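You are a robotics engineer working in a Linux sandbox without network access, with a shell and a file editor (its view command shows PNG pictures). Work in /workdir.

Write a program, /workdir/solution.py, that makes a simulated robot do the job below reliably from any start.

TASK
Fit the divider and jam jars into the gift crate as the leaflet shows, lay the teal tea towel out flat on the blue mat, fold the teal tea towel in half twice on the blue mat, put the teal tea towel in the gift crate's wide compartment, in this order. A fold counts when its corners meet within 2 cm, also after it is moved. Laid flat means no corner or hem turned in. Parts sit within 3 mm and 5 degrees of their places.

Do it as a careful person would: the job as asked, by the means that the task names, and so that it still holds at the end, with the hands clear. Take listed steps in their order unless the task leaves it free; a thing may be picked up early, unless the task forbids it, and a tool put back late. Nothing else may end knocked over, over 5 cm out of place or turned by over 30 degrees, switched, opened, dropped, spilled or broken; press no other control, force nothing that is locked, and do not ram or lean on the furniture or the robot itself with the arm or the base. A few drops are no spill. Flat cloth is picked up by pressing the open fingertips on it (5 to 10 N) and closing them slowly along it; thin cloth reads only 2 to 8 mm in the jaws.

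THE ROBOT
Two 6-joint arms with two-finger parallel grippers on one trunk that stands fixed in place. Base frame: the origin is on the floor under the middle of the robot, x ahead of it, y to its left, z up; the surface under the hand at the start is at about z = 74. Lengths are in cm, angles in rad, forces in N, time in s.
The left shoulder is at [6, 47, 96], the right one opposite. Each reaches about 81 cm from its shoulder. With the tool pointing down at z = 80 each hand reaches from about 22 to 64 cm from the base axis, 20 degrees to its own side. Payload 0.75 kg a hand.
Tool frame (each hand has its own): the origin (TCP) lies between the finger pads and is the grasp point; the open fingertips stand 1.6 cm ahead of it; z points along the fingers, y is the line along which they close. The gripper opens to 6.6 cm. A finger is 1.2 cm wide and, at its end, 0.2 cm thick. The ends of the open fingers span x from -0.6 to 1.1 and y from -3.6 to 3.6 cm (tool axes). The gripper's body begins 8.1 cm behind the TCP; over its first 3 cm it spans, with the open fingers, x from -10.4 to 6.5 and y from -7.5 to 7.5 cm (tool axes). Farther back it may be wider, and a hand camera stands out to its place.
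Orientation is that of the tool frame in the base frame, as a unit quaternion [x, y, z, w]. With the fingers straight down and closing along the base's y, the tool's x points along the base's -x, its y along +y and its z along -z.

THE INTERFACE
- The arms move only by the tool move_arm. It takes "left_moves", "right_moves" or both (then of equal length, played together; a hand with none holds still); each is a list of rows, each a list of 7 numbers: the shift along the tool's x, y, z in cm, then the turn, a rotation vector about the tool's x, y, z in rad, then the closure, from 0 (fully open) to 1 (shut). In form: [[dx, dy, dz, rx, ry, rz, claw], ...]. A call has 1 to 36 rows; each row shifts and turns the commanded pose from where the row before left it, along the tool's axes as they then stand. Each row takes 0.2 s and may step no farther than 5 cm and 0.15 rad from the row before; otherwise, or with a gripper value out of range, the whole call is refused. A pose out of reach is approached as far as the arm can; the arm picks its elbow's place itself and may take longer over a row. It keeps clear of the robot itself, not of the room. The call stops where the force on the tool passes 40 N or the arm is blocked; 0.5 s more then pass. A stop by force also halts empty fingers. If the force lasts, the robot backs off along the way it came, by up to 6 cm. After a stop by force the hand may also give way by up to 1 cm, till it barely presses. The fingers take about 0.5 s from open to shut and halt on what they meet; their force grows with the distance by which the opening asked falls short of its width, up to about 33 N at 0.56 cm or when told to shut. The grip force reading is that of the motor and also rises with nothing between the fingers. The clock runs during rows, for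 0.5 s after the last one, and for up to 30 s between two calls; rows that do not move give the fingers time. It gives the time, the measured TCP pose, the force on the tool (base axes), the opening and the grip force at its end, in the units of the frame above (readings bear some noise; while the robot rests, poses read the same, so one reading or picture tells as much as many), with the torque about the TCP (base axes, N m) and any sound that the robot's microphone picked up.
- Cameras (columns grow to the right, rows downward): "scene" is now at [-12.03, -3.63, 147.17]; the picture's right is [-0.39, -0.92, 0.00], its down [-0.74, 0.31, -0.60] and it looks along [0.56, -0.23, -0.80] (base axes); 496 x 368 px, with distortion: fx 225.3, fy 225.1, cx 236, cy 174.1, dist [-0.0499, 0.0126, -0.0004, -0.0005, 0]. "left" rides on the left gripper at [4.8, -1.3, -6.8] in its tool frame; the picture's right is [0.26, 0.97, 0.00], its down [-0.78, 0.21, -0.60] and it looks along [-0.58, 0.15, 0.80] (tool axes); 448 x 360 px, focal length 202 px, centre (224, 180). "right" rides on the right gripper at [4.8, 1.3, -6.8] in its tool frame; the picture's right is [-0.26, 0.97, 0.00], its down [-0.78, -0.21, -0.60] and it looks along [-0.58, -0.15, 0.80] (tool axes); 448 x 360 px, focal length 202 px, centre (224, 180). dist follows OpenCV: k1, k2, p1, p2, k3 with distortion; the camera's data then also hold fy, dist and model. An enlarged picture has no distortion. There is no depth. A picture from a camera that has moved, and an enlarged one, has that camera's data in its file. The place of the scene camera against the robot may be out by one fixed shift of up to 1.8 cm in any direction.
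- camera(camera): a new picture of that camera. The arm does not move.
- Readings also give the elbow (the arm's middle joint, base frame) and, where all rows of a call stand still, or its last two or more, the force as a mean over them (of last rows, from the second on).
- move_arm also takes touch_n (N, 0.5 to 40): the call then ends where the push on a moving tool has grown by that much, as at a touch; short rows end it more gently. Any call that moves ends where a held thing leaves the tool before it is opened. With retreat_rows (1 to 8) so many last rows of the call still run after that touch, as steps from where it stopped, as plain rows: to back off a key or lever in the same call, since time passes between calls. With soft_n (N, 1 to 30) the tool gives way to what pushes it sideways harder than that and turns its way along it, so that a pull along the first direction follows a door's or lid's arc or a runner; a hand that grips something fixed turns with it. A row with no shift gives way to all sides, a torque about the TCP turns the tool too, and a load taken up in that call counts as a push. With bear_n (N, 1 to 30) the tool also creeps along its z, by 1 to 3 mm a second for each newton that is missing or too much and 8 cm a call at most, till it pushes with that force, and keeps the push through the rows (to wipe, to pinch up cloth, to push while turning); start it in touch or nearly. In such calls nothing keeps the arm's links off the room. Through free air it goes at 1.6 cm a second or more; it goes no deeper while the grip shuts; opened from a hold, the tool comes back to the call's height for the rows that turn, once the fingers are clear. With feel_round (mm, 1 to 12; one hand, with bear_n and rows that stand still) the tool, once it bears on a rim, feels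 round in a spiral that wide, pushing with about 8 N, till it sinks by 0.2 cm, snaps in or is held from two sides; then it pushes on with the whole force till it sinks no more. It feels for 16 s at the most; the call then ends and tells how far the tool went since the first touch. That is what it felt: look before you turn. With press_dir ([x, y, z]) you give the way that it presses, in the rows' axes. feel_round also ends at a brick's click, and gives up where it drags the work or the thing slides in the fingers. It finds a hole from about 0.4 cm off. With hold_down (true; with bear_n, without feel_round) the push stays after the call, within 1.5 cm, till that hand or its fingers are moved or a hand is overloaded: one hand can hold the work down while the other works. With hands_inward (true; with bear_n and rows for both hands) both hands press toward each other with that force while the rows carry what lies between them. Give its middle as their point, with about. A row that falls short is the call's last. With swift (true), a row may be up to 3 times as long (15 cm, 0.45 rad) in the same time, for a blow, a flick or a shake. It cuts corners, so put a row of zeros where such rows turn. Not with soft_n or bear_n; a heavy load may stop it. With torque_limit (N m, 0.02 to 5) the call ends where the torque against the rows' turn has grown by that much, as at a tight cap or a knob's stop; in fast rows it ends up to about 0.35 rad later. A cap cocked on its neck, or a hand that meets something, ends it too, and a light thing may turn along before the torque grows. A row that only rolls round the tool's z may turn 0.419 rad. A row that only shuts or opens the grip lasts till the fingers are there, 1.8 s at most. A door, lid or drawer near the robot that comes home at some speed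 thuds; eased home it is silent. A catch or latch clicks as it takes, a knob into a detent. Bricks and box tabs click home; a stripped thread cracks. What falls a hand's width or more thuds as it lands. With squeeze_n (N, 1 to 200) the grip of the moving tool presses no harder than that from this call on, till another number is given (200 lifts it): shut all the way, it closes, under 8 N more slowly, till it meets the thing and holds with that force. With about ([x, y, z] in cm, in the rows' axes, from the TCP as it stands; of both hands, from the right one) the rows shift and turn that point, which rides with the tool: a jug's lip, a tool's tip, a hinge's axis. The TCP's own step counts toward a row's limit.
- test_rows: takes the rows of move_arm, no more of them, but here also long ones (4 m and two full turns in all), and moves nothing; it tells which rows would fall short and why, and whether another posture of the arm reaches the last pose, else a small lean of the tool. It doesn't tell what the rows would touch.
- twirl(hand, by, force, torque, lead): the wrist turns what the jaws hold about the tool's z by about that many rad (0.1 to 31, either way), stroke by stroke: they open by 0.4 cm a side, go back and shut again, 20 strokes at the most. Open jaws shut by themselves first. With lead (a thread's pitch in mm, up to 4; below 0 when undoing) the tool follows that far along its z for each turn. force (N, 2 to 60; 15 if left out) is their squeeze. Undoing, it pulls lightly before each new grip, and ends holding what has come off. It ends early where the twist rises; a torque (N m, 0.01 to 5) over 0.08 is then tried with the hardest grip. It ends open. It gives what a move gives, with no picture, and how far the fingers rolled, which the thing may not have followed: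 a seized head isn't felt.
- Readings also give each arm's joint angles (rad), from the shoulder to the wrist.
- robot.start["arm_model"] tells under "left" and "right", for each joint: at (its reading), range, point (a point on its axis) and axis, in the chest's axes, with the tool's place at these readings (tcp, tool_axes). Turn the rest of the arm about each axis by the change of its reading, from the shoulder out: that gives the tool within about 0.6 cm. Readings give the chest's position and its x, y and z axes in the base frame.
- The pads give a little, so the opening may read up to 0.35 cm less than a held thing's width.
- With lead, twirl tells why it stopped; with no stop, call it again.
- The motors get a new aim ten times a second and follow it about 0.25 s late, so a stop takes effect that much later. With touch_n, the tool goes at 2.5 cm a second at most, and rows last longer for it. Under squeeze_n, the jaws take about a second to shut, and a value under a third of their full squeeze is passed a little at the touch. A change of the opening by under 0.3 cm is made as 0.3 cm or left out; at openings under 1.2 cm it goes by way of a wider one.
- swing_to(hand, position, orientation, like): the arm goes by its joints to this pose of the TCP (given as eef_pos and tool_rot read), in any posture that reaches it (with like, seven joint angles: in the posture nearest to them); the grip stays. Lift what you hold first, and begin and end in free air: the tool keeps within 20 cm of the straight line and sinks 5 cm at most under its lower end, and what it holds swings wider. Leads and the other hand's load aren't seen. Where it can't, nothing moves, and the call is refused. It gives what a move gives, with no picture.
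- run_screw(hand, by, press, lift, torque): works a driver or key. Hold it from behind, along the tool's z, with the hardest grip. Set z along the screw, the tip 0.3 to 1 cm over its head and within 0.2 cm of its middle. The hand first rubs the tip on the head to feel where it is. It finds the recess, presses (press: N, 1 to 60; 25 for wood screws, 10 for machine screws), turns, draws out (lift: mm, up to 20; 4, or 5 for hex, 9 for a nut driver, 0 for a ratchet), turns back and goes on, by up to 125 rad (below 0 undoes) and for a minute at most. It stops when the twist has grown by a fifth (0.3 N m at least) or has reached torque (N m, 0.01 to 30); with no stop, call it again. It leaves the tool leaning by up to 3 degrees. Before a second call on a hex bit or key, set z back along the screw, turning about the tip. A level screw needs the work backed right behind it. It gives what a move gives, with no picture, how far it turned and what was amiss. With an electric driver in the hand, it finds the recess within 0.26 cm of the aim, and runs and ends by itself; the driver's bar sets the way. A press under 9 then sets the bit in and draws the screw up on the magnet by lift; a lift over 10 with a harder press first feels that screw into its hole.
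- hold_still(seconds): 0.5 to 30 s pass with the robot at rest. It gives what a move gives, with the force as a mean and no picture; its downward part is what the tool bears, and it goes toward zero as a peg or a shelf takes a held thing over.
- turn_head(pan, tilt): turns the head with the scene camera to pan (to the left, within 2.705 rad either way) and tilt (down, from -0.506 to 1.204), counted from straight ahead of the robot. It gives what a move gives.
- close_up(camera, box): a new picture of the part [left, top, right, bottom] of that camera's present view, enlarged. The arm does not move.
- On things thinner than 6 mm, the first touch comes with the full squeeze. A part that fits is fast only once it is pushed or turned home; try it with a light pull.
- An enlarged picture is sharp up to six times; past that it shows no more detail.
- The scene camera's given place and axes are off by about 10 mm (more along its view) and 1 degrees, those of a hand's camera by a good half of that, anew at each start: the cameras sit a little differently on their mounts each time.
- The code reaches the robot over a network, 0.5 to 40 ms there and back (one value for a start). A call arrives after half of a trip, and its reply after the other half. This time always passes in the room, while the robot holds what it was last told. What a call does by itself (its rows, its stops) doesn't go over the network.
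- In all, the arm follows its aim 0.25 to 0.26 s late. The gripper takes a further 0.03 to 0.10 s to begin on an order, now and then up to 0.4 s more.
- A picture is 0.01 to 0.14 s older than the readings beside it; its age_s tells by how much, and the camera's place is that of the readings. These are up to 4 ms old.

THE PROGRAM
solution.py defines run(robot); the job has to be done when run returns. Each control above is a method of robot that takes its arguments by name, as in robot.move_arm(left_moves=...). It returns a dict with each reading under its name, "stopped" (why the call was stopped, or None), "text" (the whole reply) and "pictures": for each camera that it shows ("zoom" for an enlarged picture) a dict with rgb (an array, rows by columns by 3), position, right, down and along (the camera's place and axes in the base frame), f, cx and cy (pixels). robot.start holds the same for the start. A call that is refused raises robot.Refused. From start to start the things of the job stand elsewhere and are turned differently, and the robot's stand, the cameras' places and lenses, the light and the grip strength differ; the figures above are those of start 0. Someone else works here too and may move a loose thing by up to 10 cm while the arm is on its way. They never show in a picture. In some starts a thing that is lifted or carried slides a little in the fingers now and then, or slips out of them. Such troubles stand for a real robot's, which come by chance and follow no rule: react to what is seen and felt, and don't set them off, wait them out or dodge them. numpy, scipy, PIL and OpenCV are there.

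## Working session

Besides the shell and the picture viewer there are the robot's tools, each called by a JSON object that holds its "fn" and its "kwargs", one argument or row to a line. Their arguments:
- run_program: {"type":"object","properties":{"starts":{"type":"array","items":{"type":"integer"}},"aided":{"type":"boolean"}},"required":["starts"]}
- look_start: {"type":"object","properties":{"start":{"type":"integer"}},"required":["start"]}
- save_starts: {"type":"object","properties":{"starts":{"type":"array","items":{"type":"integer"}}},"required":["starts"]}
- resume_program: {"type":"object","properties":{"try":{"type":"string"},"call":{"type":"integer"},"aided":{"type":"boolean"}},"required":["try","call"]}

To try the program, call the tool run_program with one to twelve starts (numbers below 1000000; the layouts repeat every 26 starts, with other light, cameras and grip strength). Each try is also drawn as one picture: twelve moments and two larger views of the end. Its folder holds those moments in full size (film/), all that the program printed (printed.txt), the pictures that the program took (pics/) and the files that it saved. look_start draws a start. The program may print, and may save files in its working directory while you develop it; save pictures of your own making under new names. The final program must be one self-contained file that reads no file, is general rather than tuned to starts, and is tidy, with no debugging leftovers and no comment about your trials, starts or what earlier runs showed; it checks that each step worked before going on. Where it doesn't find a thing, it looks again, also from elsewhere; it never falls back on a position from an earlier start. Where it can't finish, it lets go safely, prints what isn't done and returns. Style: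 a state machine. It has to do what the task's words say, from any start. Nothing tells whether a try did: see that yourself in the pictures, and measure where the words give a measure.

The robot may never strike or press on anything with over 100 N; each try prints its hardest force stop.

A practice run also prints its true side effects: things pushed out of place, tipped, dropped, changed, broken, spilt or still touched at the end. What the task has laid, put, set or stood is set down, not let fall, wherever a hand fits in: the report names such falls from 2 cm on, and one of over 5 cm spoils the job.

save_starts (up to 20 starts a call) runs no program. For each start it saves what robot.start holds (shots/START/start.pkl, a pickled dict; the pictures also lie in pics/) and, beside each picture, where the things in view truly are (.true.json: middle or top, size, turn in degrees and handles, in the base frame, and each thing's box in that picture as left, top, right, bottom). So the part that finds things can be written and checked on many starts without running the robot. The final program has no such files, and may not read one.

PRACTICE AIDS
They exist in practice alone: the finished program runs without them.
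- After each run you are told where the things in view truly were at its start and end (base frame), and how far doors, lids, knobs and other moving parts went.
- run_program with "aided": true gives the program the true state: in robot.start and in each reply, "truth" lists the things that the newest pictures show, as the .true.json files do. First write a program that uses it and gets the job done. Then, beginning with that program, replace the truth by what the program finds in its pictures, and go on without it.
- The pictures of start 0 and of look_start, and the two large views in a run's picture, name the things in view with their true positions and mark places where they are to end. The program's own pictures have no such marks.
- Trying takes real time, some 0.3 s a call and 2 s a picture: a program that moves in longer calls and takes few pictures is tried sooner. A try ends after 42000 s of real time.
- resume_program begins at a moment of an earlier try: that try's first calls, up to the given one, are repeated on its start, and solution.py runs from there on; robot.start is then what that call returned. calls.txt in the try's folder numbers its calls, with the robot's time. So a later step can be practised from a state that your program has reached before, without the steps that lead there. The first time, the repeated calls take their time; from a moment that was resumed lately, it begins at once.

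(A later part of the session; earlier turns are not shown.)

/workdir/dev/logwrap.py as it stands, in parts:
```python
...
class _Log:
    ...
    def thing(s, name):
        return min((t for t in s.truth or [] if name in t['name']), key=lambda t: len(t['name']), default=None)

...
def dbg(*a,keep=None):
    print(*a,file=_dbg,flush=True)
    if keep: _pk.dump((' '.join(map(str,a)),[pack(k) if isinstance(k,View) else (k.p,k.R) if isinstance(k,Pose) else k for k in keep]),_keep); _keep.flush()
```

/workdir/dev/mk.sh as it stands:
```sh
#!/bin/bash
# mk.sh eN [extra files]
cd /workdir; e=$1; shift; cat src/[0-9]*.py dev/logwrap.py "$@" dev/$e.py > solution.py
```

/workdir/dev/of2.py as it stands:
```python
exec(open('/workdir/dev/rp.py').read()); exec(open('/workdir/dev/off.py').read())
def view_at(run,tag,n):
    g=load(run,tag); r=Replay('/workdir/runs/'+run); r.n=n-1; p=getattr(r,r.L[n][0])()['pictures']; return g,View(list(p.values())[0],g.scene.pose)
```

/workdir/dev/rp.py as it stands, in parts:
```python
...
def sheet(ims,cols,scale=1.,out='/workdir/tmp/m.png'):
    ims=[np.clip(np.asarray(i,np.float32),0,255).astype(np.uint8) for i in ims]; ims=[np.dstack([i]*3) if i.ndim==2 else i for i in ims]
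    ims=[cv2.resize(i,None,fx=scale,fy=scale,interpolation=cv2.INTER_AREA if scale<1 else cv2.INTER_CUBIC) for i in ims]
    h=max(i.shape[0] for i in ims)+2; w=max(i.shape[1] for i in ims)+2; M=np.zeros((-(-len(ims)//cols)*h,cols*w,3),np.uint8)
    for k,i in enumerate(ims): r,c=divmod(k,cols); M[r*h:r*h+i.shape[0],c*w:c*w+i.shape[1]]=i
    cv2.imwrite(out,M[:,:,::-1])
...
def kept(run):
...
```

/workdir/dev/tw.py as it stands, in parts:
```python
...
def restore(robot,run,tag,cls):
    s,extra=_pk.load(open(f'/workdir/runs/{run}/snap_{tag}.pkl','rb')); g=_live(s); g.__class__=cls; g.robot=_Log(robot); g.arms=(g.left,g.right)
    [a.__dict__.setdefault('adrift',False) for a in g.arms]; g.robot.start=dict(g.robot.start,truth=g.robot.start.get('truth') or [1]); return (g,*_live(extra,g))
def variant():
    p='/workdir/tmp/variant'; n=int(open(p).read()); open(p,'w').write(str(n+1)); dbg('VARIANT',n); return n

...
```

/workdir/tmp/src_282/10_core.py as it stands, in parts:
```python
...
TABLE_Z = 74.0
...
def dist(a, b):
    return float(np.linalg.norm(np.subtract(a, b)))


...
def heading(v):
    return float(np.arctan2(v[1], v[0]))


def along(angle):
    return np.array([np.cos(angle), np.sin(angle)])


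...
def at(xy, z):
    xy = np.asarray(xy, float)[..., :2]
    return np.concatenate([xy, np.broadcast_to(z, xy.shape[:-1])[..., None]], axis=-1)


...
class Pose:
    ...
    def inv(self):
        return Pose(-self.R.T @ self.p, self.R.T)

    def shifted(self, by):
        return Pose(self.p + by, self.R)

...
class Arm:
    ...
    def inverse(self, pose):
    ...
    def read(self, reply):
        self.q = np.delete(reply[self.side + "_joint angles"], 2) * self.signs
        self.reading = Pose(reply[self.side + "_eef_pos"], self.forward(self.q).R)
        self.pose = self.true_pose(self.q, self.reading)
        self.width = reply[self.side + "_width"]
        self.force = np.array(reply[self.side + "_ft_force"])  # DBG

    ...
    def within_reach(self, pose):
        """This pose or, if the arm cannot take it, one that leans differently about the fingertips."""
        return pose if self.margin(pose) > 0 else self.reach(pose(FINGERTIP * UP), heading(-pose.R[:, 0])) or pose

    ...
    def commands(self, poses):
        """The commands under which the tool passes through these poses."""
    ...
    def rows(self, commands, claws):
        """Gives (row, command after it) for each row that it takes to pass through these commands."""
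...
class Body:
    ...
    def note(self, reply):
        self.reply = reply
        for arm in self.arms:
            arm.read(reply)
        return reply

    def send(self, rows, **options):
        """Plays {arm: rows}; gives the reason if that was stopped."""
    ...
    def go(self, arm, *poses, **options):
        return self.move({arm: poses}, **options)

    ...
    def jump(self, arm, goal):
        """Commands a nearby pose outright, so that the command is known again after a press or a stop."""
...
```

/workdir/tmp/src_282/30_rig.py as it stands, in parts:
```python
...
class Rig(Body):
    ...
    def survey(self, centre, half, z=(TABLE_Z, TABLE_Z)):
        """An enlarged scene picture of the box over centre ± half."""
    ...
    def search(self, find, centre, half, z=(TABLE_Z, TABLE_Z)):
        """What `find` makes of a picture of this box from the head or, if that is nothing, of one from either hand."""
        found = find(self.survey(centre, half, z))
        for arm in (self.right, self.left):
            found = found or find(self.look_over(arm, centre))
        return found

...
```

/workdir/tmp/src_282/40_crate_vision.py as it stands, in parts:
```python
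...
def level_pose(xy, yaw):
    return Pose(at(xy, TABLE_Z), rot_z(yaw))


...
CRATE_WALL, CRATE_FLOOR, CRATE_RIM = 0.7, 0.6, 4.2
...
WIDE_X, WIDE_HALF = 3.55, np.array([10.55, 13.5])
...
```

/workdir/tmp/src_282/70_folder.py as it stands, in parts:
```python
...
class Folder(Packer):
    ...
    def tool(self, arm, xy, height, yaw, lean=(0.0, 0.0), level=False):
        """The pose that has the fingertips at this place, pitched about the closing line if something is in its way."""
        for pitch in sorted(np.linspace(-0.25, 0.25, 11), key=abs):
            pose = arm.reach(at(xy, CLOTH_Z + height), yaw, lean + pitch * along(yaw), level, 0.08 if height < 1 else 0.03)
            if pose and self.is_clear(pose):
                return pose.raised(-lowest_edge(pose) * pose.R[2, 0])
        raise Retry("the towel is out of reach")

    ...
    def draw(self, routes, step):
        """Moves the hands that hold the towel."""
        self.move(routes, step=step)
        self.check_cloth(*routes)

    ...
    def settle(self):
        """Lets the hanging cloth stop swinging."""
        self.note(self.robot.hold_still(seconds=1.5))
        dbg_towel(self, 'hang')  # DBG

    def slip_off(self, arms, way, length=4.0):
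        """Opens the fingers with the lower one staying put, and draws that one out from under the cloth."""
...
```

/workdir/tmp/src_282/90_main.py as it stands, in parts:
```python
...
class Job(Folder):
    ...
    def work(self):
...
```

```bash
cd /workdir && cat > dev/fs.py <<'E'
class T(Job):
    until='place_divider'
def run(robot):
    T(_Log(robot)).work()
E
bash dev/mk.sh fs dev/tw.py; sed -n '/^class Arm/,$p' src/10_core.py
```

```text
class Arm:
    """Kinematics and state of one arm. Its joints trail the command by sag and friction, which it learns and leads."""

    def __init__(self, side, start):
        self.side = side
        model = start["arm_model"][side]
        self.shoulder = np.add(start["chest position"], model["point"][1])
        mirror = np.sign(model["axis"][0][2])
        self.signs = np.array([mirror, 1, 1, mirror, 1, mirror])
        self.claw, self.adrift = 0.0, False
        self.offsets, self.base, self.mount = np.zeros(6), np.zeros(3), None
        self.read(start)
        self.goal = self.command = self.reading
        self.way, self.lag = np.zeros(6), np.c_[JOINT_SAG, JOINT_FRICTION]
        self.doubt = np.array([np.diag([0.01, 0.3 * f]) ** 2 for f in JOINT_FRICTION])

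    def forward(self, q):
        upper = rot_z(q[0]) @ rot_y(q[1])
        fore = upper @ rot_y(q[2])
        R = fore @ rot_z(q[3]) @ rot_y(q[4]) @ rot_z(q[5])
        return Pose(self.shoulder + self.base + upper @ UPPER_ARM + FOREARM * fore[:, 2] + HAND_LENGTH * R[:, 2], R)

    def inverse(self, pose):
        w = pose.p - HAND_LENGTH * pose.R[:, 2] - self.shoulder - self.base
        upper, crank = np.linalg.norm(UPPER_ARM), np.arctan2(UPPER_ARM[0], UPPER_ARM[2])
        bend = np.arccos(np.clip((w @ w - upper ** 2 - FOREARM ** 2) / (2 * upper * FOREARM), -1, 1))
        lift = np.arctan2(np.hypot(w[0], w[1]), w[2]) - np.arctan2(FOREARM * np.sin(bend),
                                                                   upper + FOREARM * np.cos(bend))
        q = [heading(w), lift - crank, bend + crank]
        m = (rot_z(q[0]) @ rot_y(q[1] + q[2])).T @ pose.R
        return np.array(q + [np.arctan2(m[1, 2], m[0, 2]), np.arccos(np.clip(m[2, 2], -1, 1)),
                             np.arctan2(m[2, 1], -m[2, 0])])

    def margin(self, pose):
        """How far (rad) the nearest joint stays from its end at this pose; below zero it is out of reach."""
        q = self.inverse(pose) - self.offsets
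        return float(np.minimum(q - JOINT_LOW, JOINT_HIGH - q).min())

    def true_pose(self, q, reading):
        """Where the tool is at these motor readings, once the joints' offsets are allowed for."""
        return self.forward(q + self.offsets).shifted(reading.p - self.forward(q).p + self.base)

    def read(self, reply):
        self.q = np.delete(reply[self.side + "_joint angles"], 2) * self.signs
        self.reading = Pose(reply[self.side + "_eef_pos"], self.forward(self.q).R)
        self.pose = self.true_pose(self.q, self.reading)
        self.width = reply[self.side + "_width"]
        self.force = np.array(reply[self.side + "_ft_force"])  # DBG

    @property
    def tip(self):
        return self.pose([0.0, 0.0, FINGERTIP])

    @property
    def yaw(self):
        return heading(-self.pose.R[:, 0])

    def reach(self, tip, yaw, lean=(0.0, 0.0), level=False, margin=0.03):
        """The pose with the fingertips at `tip`, leaning outward as far as the reach needs (None if it is too far).

        With `level` it leans only about the closing line, so that both fingertips stay at one height."""
        way = unit(np.subtract(tip, self.shoulder)[:2])
        if level:
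            way = along(yaw) * np.sign(along(yaw) @ way)
        for more in np.arange(0.0, MAX_LEAN, 0.02):
            R = pointing_down(yaw, more * way + lean)
            pose = Pose(tip - FINGERTIP * R[:, 2], R)
            if self.margin(pose) > margin and self.inverse(pose)[2] > np.interp(more, [0, 0.35, 0.6], [1.1, 1.0, 0.6]):
                return pose
        return None

    def within_reach(self, pose):
        """This pose or, if the arm cannot take it, one that leans differently about the fingertips."""
        return pose if self.margin(pose) > 0 else self.reach(pose(FINGERTIP * UP), heading(-pose.R[:, 0])) or pose

    def loads(self):
        """The factors on each joint's sag and friction at the goal; the shoulder's grow with the reach."""
        factors = np.c_[np.ones(6), self.way]
        extension = dist(self.goal([0, 0, -12])[:2], self.shoulder[:2]) / 50
        factors[1] *= [extension, 0.3 + 0.7 * extension]
        return factors

    def learn_lag(self):
        """After a move through free air: a Kalman update of each joint's sag and friction from what it fell short by."""
        h = self.loads()
        ph = np.einsum("jab,jb->ja", self.doubt, h)
        gain = ph / (np.sum(ph * h, axis=1) + 0.002 ** 2)[:, None]
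        self.lag = self.lag + gain * (self.inverse(self.goal) - self.inverse(self.pose))[:, None]
        self.doubt = self.doubt - gain[:, :, None] * ph[:, None]

    def line(self, a, b, count):
        """Poses on the straight line from a to b, turning the way the joints would."""
        qa, qb = self.inverse(a), self.inverse(b)
        return [Pose(a.p + t * (b.p - a.p), self.forward(qa + t * (qb - qa)).R)
                for t in np.arange(1, count + 1) / count]

    def steps(self, a, b, step):
        spin = np.abs(self.inverse(b) - self.inverse(a))
        angle = max(np.linalg.norm(rotvec_of(a.R.T @ b.R)), spin[5] - spin[0])
        return max(1, int(np.ceil(max(dist(a.p, b.p) / step, angle / min(0.11, 0.06 * step)))))

    def commands(self, poses):
        """The commands under which the tool passes through these poses."""
        commands, q = [], self.inverse(self.pose)
        self.doubt = self.doubt + np.diag([0.0015 + 0.0002 * dist(self.pose.p, poses[-1].p), 0.0]) ** 2
        for self.goal in poses:
            need = self.inverse(self.goal) - q
            self.way = np.where(np.abs(need) > 0.001, np.sign(need), self.way)
            q = q + need
            commands.append(self.forward(q - self.offsets + np.sum(self.lag * self.loads(), axis=1)).shifted(-self.base))
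        return commands

    def rows(self, commands, claws):
        """Gives (row, command after it) for each row that it takes to pass through these commands."""
        rows, here = [], self.command
        for there, claw in zip(commands, claws):
            x = there.offset_from(here)
            parts = int(max(np.linalg.norm(x[:3]) / 0.149, np.linalg.norm(x[3:]) / 4.95)) + 1
            for k in range(parts):
                row = [*turn(-x[:3] * k / parts) @ x[3:] / parts, *x[:3] / parts, claw]
                rows.append(([float(v) for v in row], here.nudged(x * (k + 1) / parts)))
            here = there
        return rows


def claw_for(opening):
    return float(np.clip(1 - opening / FULL_OPENING, 0, 1))


class Body:
    """The robot's two arms and head."""

    def __init__(self, robot):
        self.robot = robot
        self.left, self.right = Arm("left", robot.start), Arm("right", robot.start)
        self.arms = (self.left, self.right)
        self.reply = robot.start

    def note(self, reply):
        self.reply = reply
        for arm in self.arms:
            arm.read(reply)
        return reply

    def send(self, rows, **options):
        """Plays {arm: rows}; gives the reason if that was stopped."""
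        count = max(len(r) for r in rows.values())
        rows = {arm: r + [([0.0] * 6 + r[-1][0][6:], r[-1][1])] * (count - len(r)) for arm, r in rows.items()}
        done = 0
        while done < count:
            part = {arm: r[done:done + MAX_ROWS] for arm, r in rows.items()}
            reply = self.note(self.robot.move_arm(**{arm.side + "_moves": [row for row, _ in r]
                                                     for arm, r in part.items()}, **options))
            stopped, short = reply["stopped"], [arm for arm in rows if f"{arm.side} hand out of reach" in reply["text"]]
            row = re.search(r"row (\d+)", stopped or "")
            played = int(row.group(1)) if row else min(MAX_ROWS, count - done)
            for arm, r in part.items():
                before = r[played - 2][1] if played > 1 else arm.command
                arm.claw, arm.command = r[played - 1][0][6], r[played - 1][1]
                if stopped:
                    way = unit(arm.command.p - before.p)
                    arm.command = arm.command.shifted(way * (way @ (arm.reading.p - arm.command.p)))
            if stopped: dbg('STOP', stopped[:110], [arm.width for arm in rows])  # DBG
            if short: dbg('STOP short (block)', re.findall('can: (.*)', reply['text']))  # DBG
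            if short or stopped and "left the tool" not in stopped:
                for arm in rows:
                    arm.command, arm.adrift = arm.command if stopped else arm.commands([arm.pose])[0], True
                return stopped or "a pose was out of reach"
            done += played
        return None

    def move(self, routes, step=3.5, opening=None, free=True, **options):
        """Takes each arm of {arm: [poses]} through its poses on straight lines, all in step. A `free` move is to
        meet nothing; any other gives the reason if it was stopped."""
        paths = {arm: [] for arm in routes}
        last = {arm: arm.pose for arm in routes}
        for goals in zip(*routes.values()):
            count = max(arm.steps(last[arm], goal, step) for arm, goal in zip(routes, goals))
            for arm, goal in zip(routes, goals):
                paths[arm] += arm.line(last[arm], goal, count)
                last[arm] = goal
        stopped = self.send({arm: arm.rows(arm.commands(path),
                                           itertools.repeat(arm.claw if opening is None else claw_for(opening)))
                             for arm, path in paths.items()}, **options)
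        if free and stopped:
            raise Retry("a hand was held up on its way")
        for arm in routes:
            if free and not arm.adrift:
                arm.learn_lag()
        return stopped

    def go(self, arm, *poses, **options):
        return self.move({arm: poses}, **options)

    def grip(self, arms, opening, count=1, wait=0, **options):
        """Brings the fingers to this opening over `count` rows."""
        claws = {arm: [*np.linspace(arm.claw, claw_for(opening), count + 1)[1:], *[claw_for(opening)] * wait]
                 for arm in arms}
        return self.send({arm: arm.rows([arm.command] * len(c), c) for arm, c in claws.items()}, **options)

    def press(self, arm, force, shifts, openings, **options):
        """Bears down with this force while the tool passes through the shifts and the fingers through the openings."""
        start = arm.command
        rows = arm.rows([start.shifted(shift) for shift in shifts], [claw_for(w) for w in openings])
        return self.send({arm: rows}, bear_n=force, press_dir=(start.R.T @ -UP).tolist(), **options)

    def jump(self, arm, goal):
        """Commands a nearby pose outright, so that the command is known again after a press or a stop."""
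        command = arm.commands([goal])[0]
        try:
            self.note(self.robot.swing_to(hand=arm.side, position=command.p.tolist(),
                                          orientation=Rotation.from_matrix(command.R).as_quat().tolist()))
        except self.robot.Refused:
            dbg('STOP swing refused (block)')  # DBG
            arm.command, arm.adrift = arm.commands([arm.pose])[0], True
            self.go(arm, goal, free=False)
        else:
            arm.command, arm.adrift = command, False
            arm.learn_lag()
```

{"fn": "run_program", "kwargs": {
  "starts": [142],
  "aided": true
}}

```text
start 142: the program ran to its end; ended at 77 s after 50 calls; force stops 0; side effects: none; picture: runs/283_start142/film.png
truly, at the start (base frame, cm): crate divider middle [45.8, -45.3, 77.0], turned -103.0 degrees; strawberry jam jar middle [47.7, -57.8, 78.0], turned -103.0 degrees; quince jam jar middle [53.3, -52.4, 78.0], turned -103.0 degrees; gooseberry jam jar middle [38.9, -55.8, 78.0], turned -103.0 degrees; rhubarb jam jar middle [36.1, -48.5, 78.0], turned -103.0 degrees; blackberry jam jar middle [44.7, -50.4, 78.0], turned -103.0 degrees; teal tea towel middle [48.3, 22.9, 75.5], its own corners [[52.8, 5.2, 74.1], [67.4, 14.2, 74.1], [29.7, 28.8, 74.1], [34.4, 16.7, 74.1]], 37% lying open; blue mat top [45.0, -7.0, 74.0], turned -90.0 degrees; gift crate's wide compartment top [44.5, -51.2, 74.6], turned -103.0 degrees; gift crate middle [45.3, -47.7, 76.1], turned -103.0 degrees
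truly, at the end (base frame, cm): crate divider middle [45.8, -45.3, 77.0], turned -103.0 degrees; strawberry jam jar middle [47.7, -57.8, 78.0], turned -103.0 degrees; quince jam jar middle [53.3, -52.4, 78.0], turned -103.0 degrees; gooseberry jam jar middle [38.9, -55.8, 78.0], turned -103.0 degrees; rhubarb jam jar middle [36.1, -48.5, 78.0], turned -103.0 degrees; blackberry jam jar middle [44.7, -50.4, 78.0], turned -103.0 degrees; teal tea towel middle [48.3, 22.9, 75.5], its own corners [[52.8, 5.2, 74.1], [67.4, 14.2, 74.1], [29.7, 28.8, 74.1], [34.4, 16.7, 74.1]], 37% lying open; blue mat top [45.0, -7.0, 74.0], turned -90.0 degrees; gift crate's wide compartment top [44.5, -51.2, 74.6], turned -103.0 degrees; gift crate middle [45.3, -47.7, 76.1], turned -103.0 degrees
```

```bash
cd /workdir && ls runs/283_start142/*.pkl && cat > dev/fl.py <<'E'
def loc(g,tag):
    R=g.right; v=g.survey(g.crate([WIDE_X,g.side*8,0])[:2],(10,10),(TABLE_Z,TABLE_Z+6)); t=g.robot.thing('towel'); c=g.robot.thing('gift crate')
    h=g.robot.close_up(camera='right',box=[64,30,384,286])['pictures']['zoom']['rgb']
    dbg('  hand',tag,keep=(cv2.resize(v.rgb.astype(np.uint8),(330,245)),cv2.resize(h,(305,245))))
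    C=level_pose(c['centre'][:2],np.radians(c['yaw'])); L=C.inv()(np.array(t['own_corners']))*[1,g.side,1]
    print('%-6s'%tag,'tip',(g.crate.inv()(R.tip)*[1,g.side,1]).round(1),L.round(1).tolist(),'gap %.1f'%max(dist(a,b) for a in L for b in L),'top',t['top_z'])
def run(robot):
    g,_=restore(robot,'283_start142','50',Job); g.note(robot.start); R=g.right; R.claw=1.0; R.goal=R.pose
    g.crate=g.crate.shifted([0.1,0.1,0]); g.lids={}; g.jump(R,R.pose); g.settle()
    p=g.crate.inv()(R.tip); g.side=-np.sign(p[1]); way=g.side*g.crate.R[:2,1]
    facing=np.sign(along(R.yaw)@g.crate.R[:2,0])
    def pose(y,h,trail): return g.tool(R,g.crate([p[0],g.side*y,0]),CRATE_FLOOR+h,heading(facing*g.crate.R[:2,0]),-trail*way)
    loc(g,'hang')
    V=variant()
    exec(open('/workdir/tmp/var.py').read(),globals(),locals())
E
cat > tmp/var.py <<'E'
g.draw({R:list(itertools.starmap(pose,((-14, 23, 0), (-11, 19, 0), (-9, 17, 0), (-2, 9.5, 0.1), (5, 3, 0.2), (7, 1.2, 0.2))))},1.2)
loc(g,'down')
shares=np.linspace(0,1,6)[1:]
lift = R.command.R[:, 1] * np.sign(R.command.R[:, 1] @ at(-way, 1))
cm=[]
for t in shares: cm.append(R.command.shifted(1.25 * lift * t))
g.send({R:R.rows(cm, map(claw_for, 2.5 * shares))})
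loc(g,'open')
P=R.pose
for out,up in ((2.5,.8),(4,3),(4,8)):
    g.go(R,R.within_reach(P.shifted(at(out*way,up))),step=1.0); loc(g,'%s %s'%(out,up))
E
echo 0 > tmp/variant; bash dev/mk.sh fl dev/tw.py; cat dev/hd.py | head -20
```

```text
runs/283_start142/keep.pkl
runs/283_start142/log.pkl
runs/283_start142/snap_0.pkl
runs/283_start142/snap_42.pkl
runs/283_start142/snap_44.pkl
runs/283_start142/snap_50.pkl
# hd.py 'regex of the line before' cols scale RUN... : the hand pictures that follow matching lines in second_fold
import sys,re
A=sys.argv[1:]
exec(open('/workdir/dev/of2.py').read())
ims=[]
for run in A[3:]:
    L=open(f'/workdir/runs/{run}/dbg.txt').read().split('\n'); K=[k for k in kept('/workdir/runs/'+run) if 'hand' in str(k[0])[:12]]
    n=-1; st='second_fold'; want=False
    for l in L:
        if l.startswith('STATE'): st=l.split()[1]
        if st=='second_fold' and re.search(A[0],l): want=True
        if l.startswith('  hand'):
            n+=1
            if want:
                im=np.hstack(K[n][1]).copy(); cv2.putText(im,run,(3,14),0,.5,(255,0,0),2); ims.append(im); want=False
sheet(ims,int(A[1]),float(A[2]))
```

{"fn": "resume_program", "kwargs": {
  "try": "282_start142",
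  "call": 287,
  "aided": true
}}

```text
start 142: the program crashed; ended at 495 s after 0 calls; force stops 0; side effects: jc towel is still touched; picture: runs/284_start142/film.png
truly, at the start (base frame, cm): crate divider middle [45.8, -45.3, 77.0], turned -103.0 degrees; strawberry jam jar middle [47.7, -57.8, 78.0], turned -103.0 degrees; quince jam jar middle [53.3, -52.4, 78.0], turned -103.0 degrees; gooseberry jam jar middle [38.9, -55.8, 78.0], turned -103.0 degrees; rhubarb jam jar middle [36.1, -48.5, 78.0], turned -103.0 degrees; blackberry jam jar middle [44.7, -50.4, 78.0], turned -103.0 degrees; teal tea towel middle [48.3, 22.9, 75.5], its own corners [[52.8, 5.2, 74.1], [67.4, 14.2, 74.1], [29.7, 28.8, 74.1], [34.4, 16.7, 74.1]], 37% lying open; blue mat top [45.0, -7.0, 74.0], turned -90.0 degrees; gift crate's wide compartment top [44.5, -51.2, 74.6], turned -103.0 degrees; gift crate middle [45.3, -47.7, 76.1], turned -103.0 degrees
truly, at the end (base frame, cm): crate divider middle [46.9, -40.2, 77.0], turned -103.0 degrees; strawberry jam jar middle [37.6, -34.5, 78.0], turned -101.0 degrees; quince jam jar middle [42.6, -35.6, 78.0], turned -102.0 degrees; gooseberry jam jar middle [47.9, -36.7, 78.0], turned -100.0 degrees; rhubarb jam jar middle [53.0, -37.9, 78.0], turned -103.0 degrees; blackberry jam jar middle [58.3, -39.0, 78.0], turned -102.0 degrees; teal tea towel middle [31.1, -48.9, 97.2], its own corners [[28.4, -55.6, 107.5], [28.7, -55.6, 108.5], [28.9, -55.3, 107.7], [30.8, -56.1, 106.8]], 7% lying open; blue mat top [45.0, -7.0, 74.0], turned -90.0 degrees; gift crate's wide compartment top [44.6, -51.0, 74.6], turned -103.0 degrees; gift crate middle [45.4, -47.6, 76.1], turned -103.0 degrees
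Traceback (most recent call last):
  File "solution.py", line 2604, in run
    g,_=restore(robot,'283_start142','50',Job); g.note(robot.start); R=g.right; R.claw=1.0; R.goal=R.pose
        ~~~~~~~^^^^^^^^^^^^^^^^^^^^^^^^^^^^^^^
  File "solution.py", line 2556, in restore
    s,extra=_pk.load(open(f'/workdir/runs/{run}/snap_{tag}.pkl','rb')); g=_live(s); g.__class__=cls; g.robot=_Log(robot); g.arms=(g.left,g.right)
                                                                          ~~~~~^^^
  File "solution.py", line 2549, in _live
    c=globals()[o[1]]; x=c.__new__(c); x.__dict__.update({k:_live(v,g) for k,v in o[2].items()}); return x
      ~~~~~~~~~^^^^^^
KeyError: 'T'
```

```bash
cd /workdir && sed -i '1i T=Job' dev/fl.py && bash dev/mk.sh fl dev/tw.py; cat > dev/hl.py <<'E'
import sys
A=sys.argv[1:]
exec(open('/workdir/dev/of2.py').read())
ims=[]
for run in A[2:]:
    for k in kept('/workdir/runs/'+run):
        if 'hand' in str(k[0])[:12]:
            im=np.hstack(k[1]).copy(); cv2.putText(im,run[:3]+k[0][6:],(3,14),0,.5,(255,0,0),2); ims.append(im)
sheet(ims,int(A[0]),float(A[1]))
E
```

```text
(no output)
```

{"fn": "resume_program", "kwargs": {
  "try": "282_start142",
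  "call": 287,
  "aided": true
}}

```text
start 142: the program ran to its end; ended at 511 s after 20 calls; force stops 0; side effects: none; picture: runs/285_start142/film.png
truly, at the start (base frame, cm): crate divider middle [45.8, -45.3, 77.0], turned -103.0 degrees; strawberry jam jar middle [47.7, -57.8, 78.0], turned -103.0 degrees; quince jam jar middle [53.3, -52.4, 78.0], turned -103.0 degrees; gooseberry jam jar middle [38.9, -55.8, 78.0], turned -103.0 degrees; rhubarb jam jar middle [36.1, -48.5, 78.0], turned -103.0 degrees; blackberry jam jar middle [44.7, -50.4, 78.0], turned -103.0 degrees; teal tea towel middle [48.3, 22.9, 75.5], its own corners [[52.8, 5.2, 74.1], [67.4, 14.2, 74.1], [29.7, 28.8, 74.1], [34.4, 16.7, 74.1]], 37% lying open; blue mat top [45.0, -7.0, 74.0], turned -90.0 degrees; gift crate's wide compartment top [44.5, -51.2, 74.6], turned -103.0 degrees; gift crate middle [45.3, -47.7, 76.1], turned -103.0 degrees
truly, at the end (base frame, cm): crate divider middle [46.9, -40.2, 77.0], turned -103.0 degrees; strawberry jam jar middle [37.6, -34.5, 78.0], turned -101.0 degrees; quince jam jar middle [42.6, -35.6, 78.0], turned -102.0 degrees; gooseberry jam jar middle [47.9, -36.7, 78.0], turned -100.0 degrees; rhubarb jam jar middle [53.0, -37.9, 78.0], turned -103.0 degrees; blackberry jam jar middle [58.3, -39.0, 78.0], turned -102.0 degrees; teal tea towel middle [44.9, -51.9, 75.2], its own corners [[53.6, -61.6, 75.1], [53.8, -61.7, 74.9], [53.8, -61.5, 74.7], [53.1, -61.6, 74.7]], 24% lying open; blue mat top [45.0, -7.0, 74.0], turned -90.0 degrees; gift crate's wide compartment top [44.6, -51.0, 74.6], turned -103.0 degrees; gift crate middle [45.4, -47.6, 76.1], turned -103.0 degrees; jam gift leaflet middle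 [76.4, -16.9, 87.3], turned -89.0 degrees
hang   tip [  5.1 -14.1  30.9] [[11.8, -14.8, 33.6], [11.7, -14.5, 34.6], [11.5, -14.5, 33.8], [11.8, -12.4, 32.8]] gap 2.8 top 108.8
down   tip [4.9 6.7 1.9] [[11.1, 7.5, 4.6], [11.2, 7.7, 5.5], [10.7, 7.8, 4.9], [10.8, 9.8, 2.8]] gap 3.4 top 79.9
open   tip [5.1 5.8 1.3] [[10.6, 9.6, 4.0], [10.8, 9.9, 3.9], [10.7, 9.8, 3.5], [10.7, 10.3, 1.8]] gap 2.3 top 79.5
2.5 0.8 tip [5.2 8.1 1.5] [[11.6, 11.0, 2.1], [11.8, 11.2, 1.9], [11.6, 11.1, 1.7], [11.8, 10.7, 0.9]] gap 1.2 top 78.5
4 3    tip [5.2 9.9 4.1] [[11.8, 11.1, 1.1], [11.8, 11.4, 0.9], [11.7, 11.3, 0.7], [11.9, 10.7, 0.7]] gap 0.7 top 77.3
4 8    tip [5.2 9.8 9.3] [[11.8, 11.1, 1.1], [11.8, 11.4, 0.9], [11.7, 11.3, 0.7], [11.9, 10.7, 0.7]] gap 0.7 top 77.3
```

```bash
cd /workdir && python3 dev/hl.py 2 1 285_start142
```

```text
(no output)
```

View /workdir/tmp/m.png

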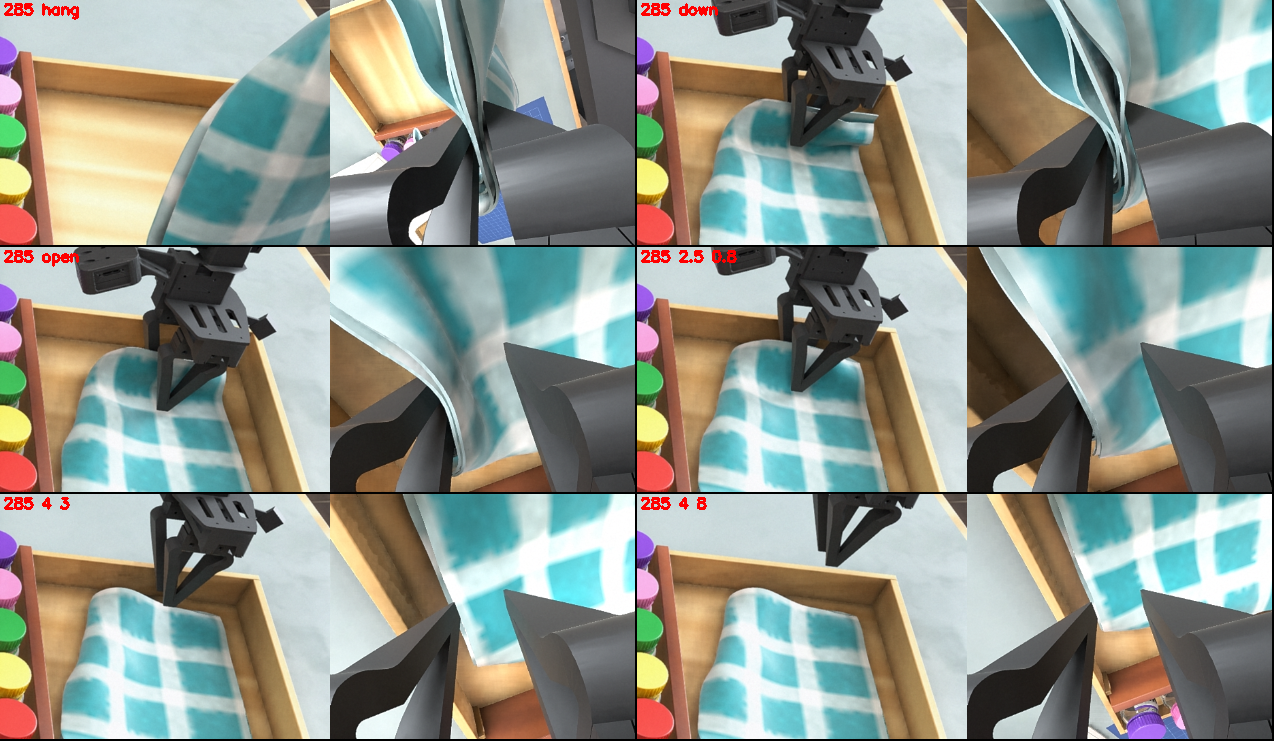

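```bash
cd /workdir && cat > dev/fm.py <<'E'
exec(open('/workdir/dev/fl.py').read().split('def run')[0])
def run(robot):
    g,_=restore(robot,'283_start142','50',Job); g.note(robot.start); R=g.right; R.claw=1.0; R.goal=R.pose
    g.crate=g.crate.shifted([0.1,0.1,0]); g.lids={}
    p=g.crate.inv()(R.tip); g.side=np.sign(p[1]); way=g.side*g.crate.R[:2,1]
    facing=np.sign(along(R.yaw)@g.crate.R[:2,0])
    def pose(y,h,trail): return g.tool(R,g.crate([p[0],g.side*y,0]),CRATE_FLOOR+h,heading(facing*g.crate.R[:2,0]),-trail*way)
    R.way=np.sign(R.inverse(pose(7,1.2,.2))-R.inverse(pose(6.5,1.65,.2))); R.command=R.commands([R.pose])[0]
    loc(g,'down'); print(R.width)
    V=variant()
    exec(open('/workdir/tmp/var.py').read(),dict(globals(),**locals()))
E
cat > tmp/var.py <<'E'
g.slip_off([R],way); loc(g,'end')
E
bash dev/mk.sh fm dev/tw.py
```

```text
(no output)
```

{"fn": "resume_program", "kwargs": {
  "try": "282_start142",
  "call": 288,
  "aided": true
}}

```text
start 142: the program ran to its end; ended at 507 s after 6 calls; force stops 0; side effects: none; picture: runs/286_start142/film.png
truly, at the start (base frame, cm): crate divider middle [45.8, -45.3, 77.0], turned -103.0 degrees; strawberry jam jar middle [47.7, -57.8, 78.0], turned -103.0 degrees; quince jam jar middle [53.3, -52.4, 78.0], turned -103.0 degrees; gooseberry jam jar middle [38.9, -55.8, 78.0], turned -103.0 degrees; rhubarb jam jar middle [36.1, -48.5, 78.0], turned -103.0 degrees; blackberry jam jar middle [44.7, -50.4, 78.0], turned -103.0 degrees; teal tea towel middle [48.3, 22.9, 75.5], its own corners [[52.8, 5.2, 74.1], [67.4, 14.2, 74.1], [29.7, 28.8, 74.1], [34.4, 16.7, 74.1]], 37% lying open; blue mat top [45.0, -7.0, 74.0], turned -90.0 degrees; gift crate's wide compartment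 top [44.5, -51.2, 74.6], turned -103.0 degrees; gift crate middle [45.3, -47.7, 76.1], turned -103.0 degrees
truly, at the end (base frame, cm): crate divider middle [46.9, -40.2, 77.0], turned -103.0 degrees; strawberry jam jar middle [37.6, -34.5, 78.0], turned -101.0 degrees; quince jam jar middle [42.6, -35.6, 78.0], turned -102.0 degrees; gooseberry jam jar middle [47.9, -36.7, 78.0], turned -100.0 degrees; rhubarb jam jar middle [53.0, -37.9, 78.0], turned -103.0 degrees; blackberry jam jar middle [58.3, -39.0, 78.0], turned -102.0 degrees; teal tea towel middle [46.8, -52.2, 75.5], its own corners [[55.8, -61.6, 75.6], [56.0, -61.7, 75.4], [55.9, -61.4, 74.7], [53.2, -58.6, 74.9]], 23% lying open; blue mat top [45.0, -7.0, 74.0], turned -90.0 degrees; gift crate's wide compartment top [44.6, -51.0, 74.6], turned -103.0 degrees; gift crate middle [45.4, -47.6, 76.1], turned -103.0 degrees; jam gift leaflet middle [76.4, -16.9, 87.3], turned -89.0 degrees
down   tip [4.9 7.  2.4] [[11.1, 7.9, 5.0], [11.1, 8.2, 5.9], [10.9, 8.4, 5.0], [8.8, 7.2, 1.1]] gap 5.4 top 80.4
0.5
end    tip [5.3 9.8 8.6] [[11.3, 13.3, 1.6], [11.4, 13.5, 1.4], [11.1, 13.3, 0.7], [9.0, 10.1, 0.9]] gap 4.2 top 77.5
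```

```bash
cd /workdir && python3 dev/hl.py 2 1 286_start142
```

```text
(no output)
```

View /workdir/tmp/m.png

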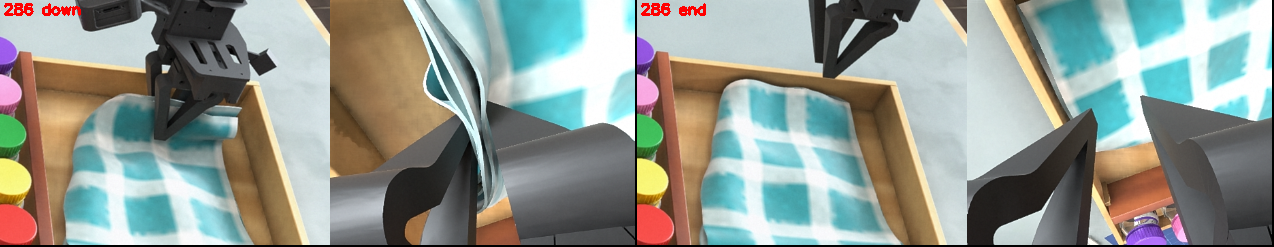

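```bash
cd /workdir && cat > dev/flare.py <<'E'
import glob,re,sys,ast,itertools
import numpy as np
rows=[]
for f in sorted(glob.glob('runs/*/dbg.txt'),key=lambda s:int(s.split('/')[1].split('_')[0])):
    n=int(f.split('/')[1].split('_')[0])
    if n<int(sys.argv[1]): continue
    t=open(f).read()
    if 'STATE put_away' not in t: continue
    t=t[t.rindex('STATE put_away'):]
    def get(tag):
        m=re.search(r'^T \d+ %s .*?box (\[\[.*?\]\]) (\[\[.*?\]\])'%tag,t,re.M)
        return m and (np.array(ast.literal_eval(m[1])),np.array(ast.literal_eval(m[2])))
    h,d,s=get('hang'),get('down'),get('stowed')
    if not(h and d and s): continue
    o=np.argsort(-s[1][:,2]); w=(d[1].mean(0)-h[1].mean(0))[:2]; w/=np.linalg.norm(w)
    def fl(c):
        m=c[o[1:3]].mean(0); return [float(round(x,1)) for k in (o[0],o[3]) for x in ((c[k]-m)[:2]@w,(c[k]-m)[2])]
    rows.append((f.split('/')[1],fl(h[1]),fl(d[1]),round(max(np.linalg.norm(a-b) for a,b in itertools.combinations(s[1],2)),1)))
print(len(rows))
A=np.array([r[1]+r[2] for r in rows]); print('mean',A.mean(0).round(1),'sd',A.std(0).round(1))
print('lowest top'); [print(*r) for r in sorted(rows,key=lambda r:-np.hypot(*r[2][:2]))[:10]]
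print('lowest bottom'); [print(*r) for r in sorted(rows,key=lambda r:-np.hypot(*r[2][2:]))[:10]]
print('worst'); [print(*r) for r in sorted(rows,key=lambda r:-r[3])[:8]]
E
python3 dev/flare.py 200
```

```text
82
mean [-0.6  0.   1.5 -1.5 -1.3  0.6  1.4 -1.8] sd [0.4 3.  1.2 0.6 1.9 0.6 0.8 0.7]
lowest top
210_start21 [-0.0, -26.4, 1.1, -1.9] [-16.6, -3.2, 1.2, -2.3] 20.7
253_start70 [-0.9, 0.2, 2.3, -1.2] [-3.7, 1.3, 0.5, -1.4] 1.6
269_start90 [-1.0, -0.2, 0.3, -1.0] [-3.3, 0.5, 1.3, -1.5] 0.9
238_start44 [-0.6, 0.4, 3.7, -1.8] [-3.1, 0.9, 0.5, -2.2] 1.9
263_start76 [0.0, 1.0, 1.6, -1.4] [-2.3, 2.1, 0.1, -1.9] 2.2
269_start96 [-1.6, -0.3, 1.7, -2.1] [-3.0, 0.5, 0.2, -1.1] 0.9
253_start68 [-0.5, 0.0, 0.4, -1.4] [-2.8, 0.4, 1.3, -1.8] 0.9
263_start82 [-2.0, 0.5, 3.3, -2.0] [-2.7, 0.7, 2.0, -2.2] 1.0
249_start58 [-1.1, 0.0, 1.6, -0.7] [-2.5, 0.5, 1.3, -1.2] 1.0
269_start92 [-1.1, 0.8, 0.0, -0.7] [-2.2, 0.9, 1.3, -1.3] 1.0
lowest bottom
246_start50 [-0.3, -0.1, -0.4, -2.4] [-0.2, -0.1, 2.9, -4.0] 2.7
243_start50 [-0.3, -0.1, 4.1, -3.6] [-0.5, 0.1, 1.7, -4.1] 0.9
210_start10 [-0.5, 1.0, 2.8, -3.5] [-1.5, 1.3, 2.6, -3.5] 3.1
269_start93 [-0.8, 0.8, 0.5, -1.2] [-0.4, 0.3, 3.4, -2.0] 1.7
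238_start50 [-0.7, 0.2, 1.5, -2.6] [-0.8, 0.4, 1.8, -3.3] 4.0
238_start49 [-1.0, 0.0, 0.8, -0.4] [-0.9, 0.2, 3.5, -1.0] 1.3
210_start1 [-0.5, 0.5, 4.2, -2.7] [-1.1, 0.8, 1.6, -3.2] 2.8
215_start31 [-0.6, 1.2, 2.7, -2.8] [-1.2, 1.0, 2.2, -2.5] 2.0
249_start52 [-0.5, 0.3, 0.2, -1.1] [-0.6, 0.5, 2.6, -2.0] 0.8
238_start46 [-0.2, 0.2, 3.9, -1.6] [-0.3, 0.5, 2.4, -2.1] 1.2
worst
210_start21 [-0.0, -26.4, 1.1, -1.9] [-16.6, -3.2, 1.2, -2.3] 20.7
238_start42 [-1.4, 2.0, 3.8, -0.3] [-0.0, 2.1, 2.5, -1.2] 4.0
238_start50 [-0.7, 0.2, 1.5, -2.6] [-0.8, 0.4, 1.8, -3.3] 4.0
210_start10 [-0.5, 1.0, 2.8, -3.5] [-1.5, 1.3, 2.6, -3.5] 3.1
210_start1 [-0.5, 0.5, 4.2, -2.7] [-1.1, 0.8, 1.6, -3.2] 2.8
246_start50 [-0.3, -0.1, -0.4, -2.4] [-0.2, -0.1, 2.9, -4.0] 2.7
263_start81 [-0.1, 1.3, -0.4, -1.5] [-0.4, 1.6, 1.1, -2.9] 2.7
263_start76 [0.0, 1.0, 1.6, -1.4] [-2.3, 2.1, 0.1, -1.9] 2.2
```

```bash
cd /workdir && sed -i 's/globals(),locals())/dict(globals(),**locals()))/' dev/fl.py && cat > tmp/var.py <<'E'
def fl(tag):
    g.robot.camera(camera='right'); t=g.robot.thing('towel'); L=g.crate.inv()(np.array(t['own_corners']))*[1,g.side,1]; m=L[1:3].mean(0)
    print(tag,'mid',(m-g.crate.inv()(R.tip)*[1,g.side,1]).round(1),'top',(L[0]-m).round(1),'bot',(L[3]-m).round(1))
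for y,h in ((-14,23),(-9,17),(-2,9.5),(3,5),(7,1.2)):
    for tr in (-.25,-.1,.05,.2):
        g.draw({R:[pose(y,h,tr)]},1.2); fl((y,h,tr))
    g.draw({R:[pose(y,h,-.25)]},1.2)
fl('last'); g.slip_off([R],way); loc(g,'end')
E
bash dev/mk.sh fl dev/tw.py
```

```text
(no output)
```

{"fn": "resume_program", "kwargs": {
  "try": "282_start142",
  "call": 287,
  "aided": true
}}

```text
start 142: the program ran to its end; ended at 539 s after 55 calls; force stops 0; side effects: none; picture: runs/287_start142/film.png
truly, at the start (base frame, cm): crate divider middle [45.8, -45.3, 77.0], turned -103.0 degrees; strawberry jam jar middle [47.7, -57.8, 78.0], turned -103.0 degrees; quince jam jar middle [53.3, -52.4, 78.0], turned -103.0 degrees; gooseberry jam jar middle [38.9, -55.8, 78.0], turned -103.0 degrees; rhubarb jam jar middle [36.1, -48.5, 78.0], turned -103.0 degrees; blackberry jam jar middle [44.7, -50.4, 78.0], turned -103.0 degrees; teal tea towel middle [48.3, 22.9, 75.5], its own corners [[52.8, 5.2, 74.1], [67.4, 14.2, 74.1], [29.7, 28.8, 74.1], [34.4, 16.7, 74.1]], 37% lying open; blue mat top [45.0, -7.0, 74.0], turned -90.0 degrees; gift crate's wide compartment top [44.5, -51.2, 74.6], turned -103.0 degrees; gift crate middle [45.3, -47.7, 76.1], turned -103.0 degrees
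truly, at the end (base frame, cm): crate divider middle [46.9, -40.2, 77.0], turned -103.0 degrees; strawberry jam jar middle [37.6, -34.5, 78.0], turned -101.0 degrees; quince jam jar middle [42.6, -35.6, 78.0], turned -102.0 degrees; gooseberry jam jar middle [47.9, -36.7, 78.0], turned -100.0 degrees; rhubarb jam jar middle [53.0, -37.9, 78.0], turned -103.0 degrees; blackberry jam jar middle [58.3, -39.0, 78.0], turned -102.0 degrees; teal tea towel middle [47.7, -51.8, 75.1], its own corners [[54.4, -61.0, 75.1], [55.8, -61.4, 76.3], [56.1, -60.8, 76.7], [56.2, -60.9, 76.5]], 25% lying open; blue mat top [45.0, -7.0, 74.0], turned -90.0 degrees; gift crate's wide compartment top [44.6, -51.0, 74.6], turned -103.0 degrees; gift crate middle [45.4, -47.5, 76.1], turned -103.0 degrees; jam gift leaflet middle [76.4, -16.9, 87.3], turned -89.0 degrees
hang   tip [  5.1 -14.1  30.9] [[11.8, -14.8, 33.6], [11.7, -14.5, 34.6], [11.5, -14.5, 33.8], [11.8, -12.4, 32.8]] gap 2.8 top 108.8
(-14, 23, -0.25) mid [ 6.1 -2.3  2.8] top [ 0.3 -0.2 -0.8] bot [ 0.4  0.9 -1. ]
(-14, 23, -0.1) mid [ 6.1 -1.5  3.2] top [ 0.3 -0.3 -0.8] bot [ 0.6  1.5 -1.1]
(-14, 23, 0.05) mid [ 6.3 -0.3  3.3] top [ 0.2 -0.4 -0.7] bot [ 0.2  1.9 -1.4]
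(-14, 23, 0.2) mid [6.3 0.9 3.2] top [ 0.3 -0.6 -0.5] bot [-0.   2.  -1.7]
(-9, 17, -0.25) mid [ 6.  -2.3  2.9] top [ 0.2 -0.2 -0.8] bot [ 0.2  0.4 -1. ]
(-9, 17, -0.1) mid [ 6.1 -1.6  3.2] top [ 0.3 -0.3 -0.8] bot [ 0.4  0.8 -1.1]
(-9, 17, 0.05) mid [ 6.3 -0.4  3.4] top [ 0.2 -0.4 -0.8] bot [ 0.2  2.2 -1.4]
(-9, 17, 0.2) mid [6.2 0.7 3.3] top [ 0.4 -0.4 -0.6] bot [-0.   2.2 -1.8]
(-2, 9.5, -0.25) mid [ 5.9 -2.4  2.8] top [ 0.2 -0.2 -0.9] bot [ 0.1  0.4 -1.1]
(-2, 9.5, -0.1) mid [ 6.1 -1.5  3.2] top [ 0.3 -0.3 -0.8] bot [ 0.2  0.2 -1.3]
(-2, 9.5, 0.05) mid [ 6.2 -0.5  3.3] top [ 0.2 -0.4 -0.8] bot [ 0.3  0.  -1.3]
(-2, 9.5, 0.2) mid [6.3 0.8 3.3] top [ 0.3 -0.4 -0.6] bot [-0.2  2.3 -1.8]
(3, 5, -0.25) mid [ 5.9 -2.4  2.8] top [ 0.3 -0.2 -0.8] bot [ 0.4  0.9 -1.3]
(3, 5, -0.1) mid [ 6.  -1.6  3.2] top [ 0.3 -0.3 -0.8] bot [ 0.4  0.8 -1.5]
(3, 5, 0.05) mid [ 6.2 -0.6  3.4] top [ 0.2 -0.4 -0.9] bot [-0.1  3.2 -1.6]
(3, 5, 0.2) mid [6.2 0.3 3.4] top [ 0.2 -0.4 -0.9] bot [-0.9  3.7 -2. ]
(7, 1.2, -0.25) mid [ 6.1 -1.5  3.2] top [ 0.1 -0.9 -1.3] bot [ 0.2  2.6 -1.5]
(7, 1.2, -0.1) mid [ 6.1 -1.2  3.3] top [ 0.1 -0.8 -1.1] bot [ 0.1  2.1 -2.2]
(7, 1.2, 0.05) mid [ 6.1 -0.7  3.5] top [ 0.1 -1.  -1. ] bot [-0.1  2.8 -1.8]
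(7, 1.2, 0.2) mid [ 6.1 -0.1  3.6] top [ 0.2 -1.  -1. ] bot [-0.1  2.2 -2. ]
last mid [ 6.1 -1.5  3.3] top [ 0.2 -1.1 -1. ] bot [ 0.2  2.3 -1.5]
end    tip [4.9 9.5 8.7] [[11.1, 11.8, 1.1], [11.2, 13.3, 2.3], [10.6, 13.4, 2.7], [10.6, 13.5, 2.5]] gap 2.3 top 77.1
```

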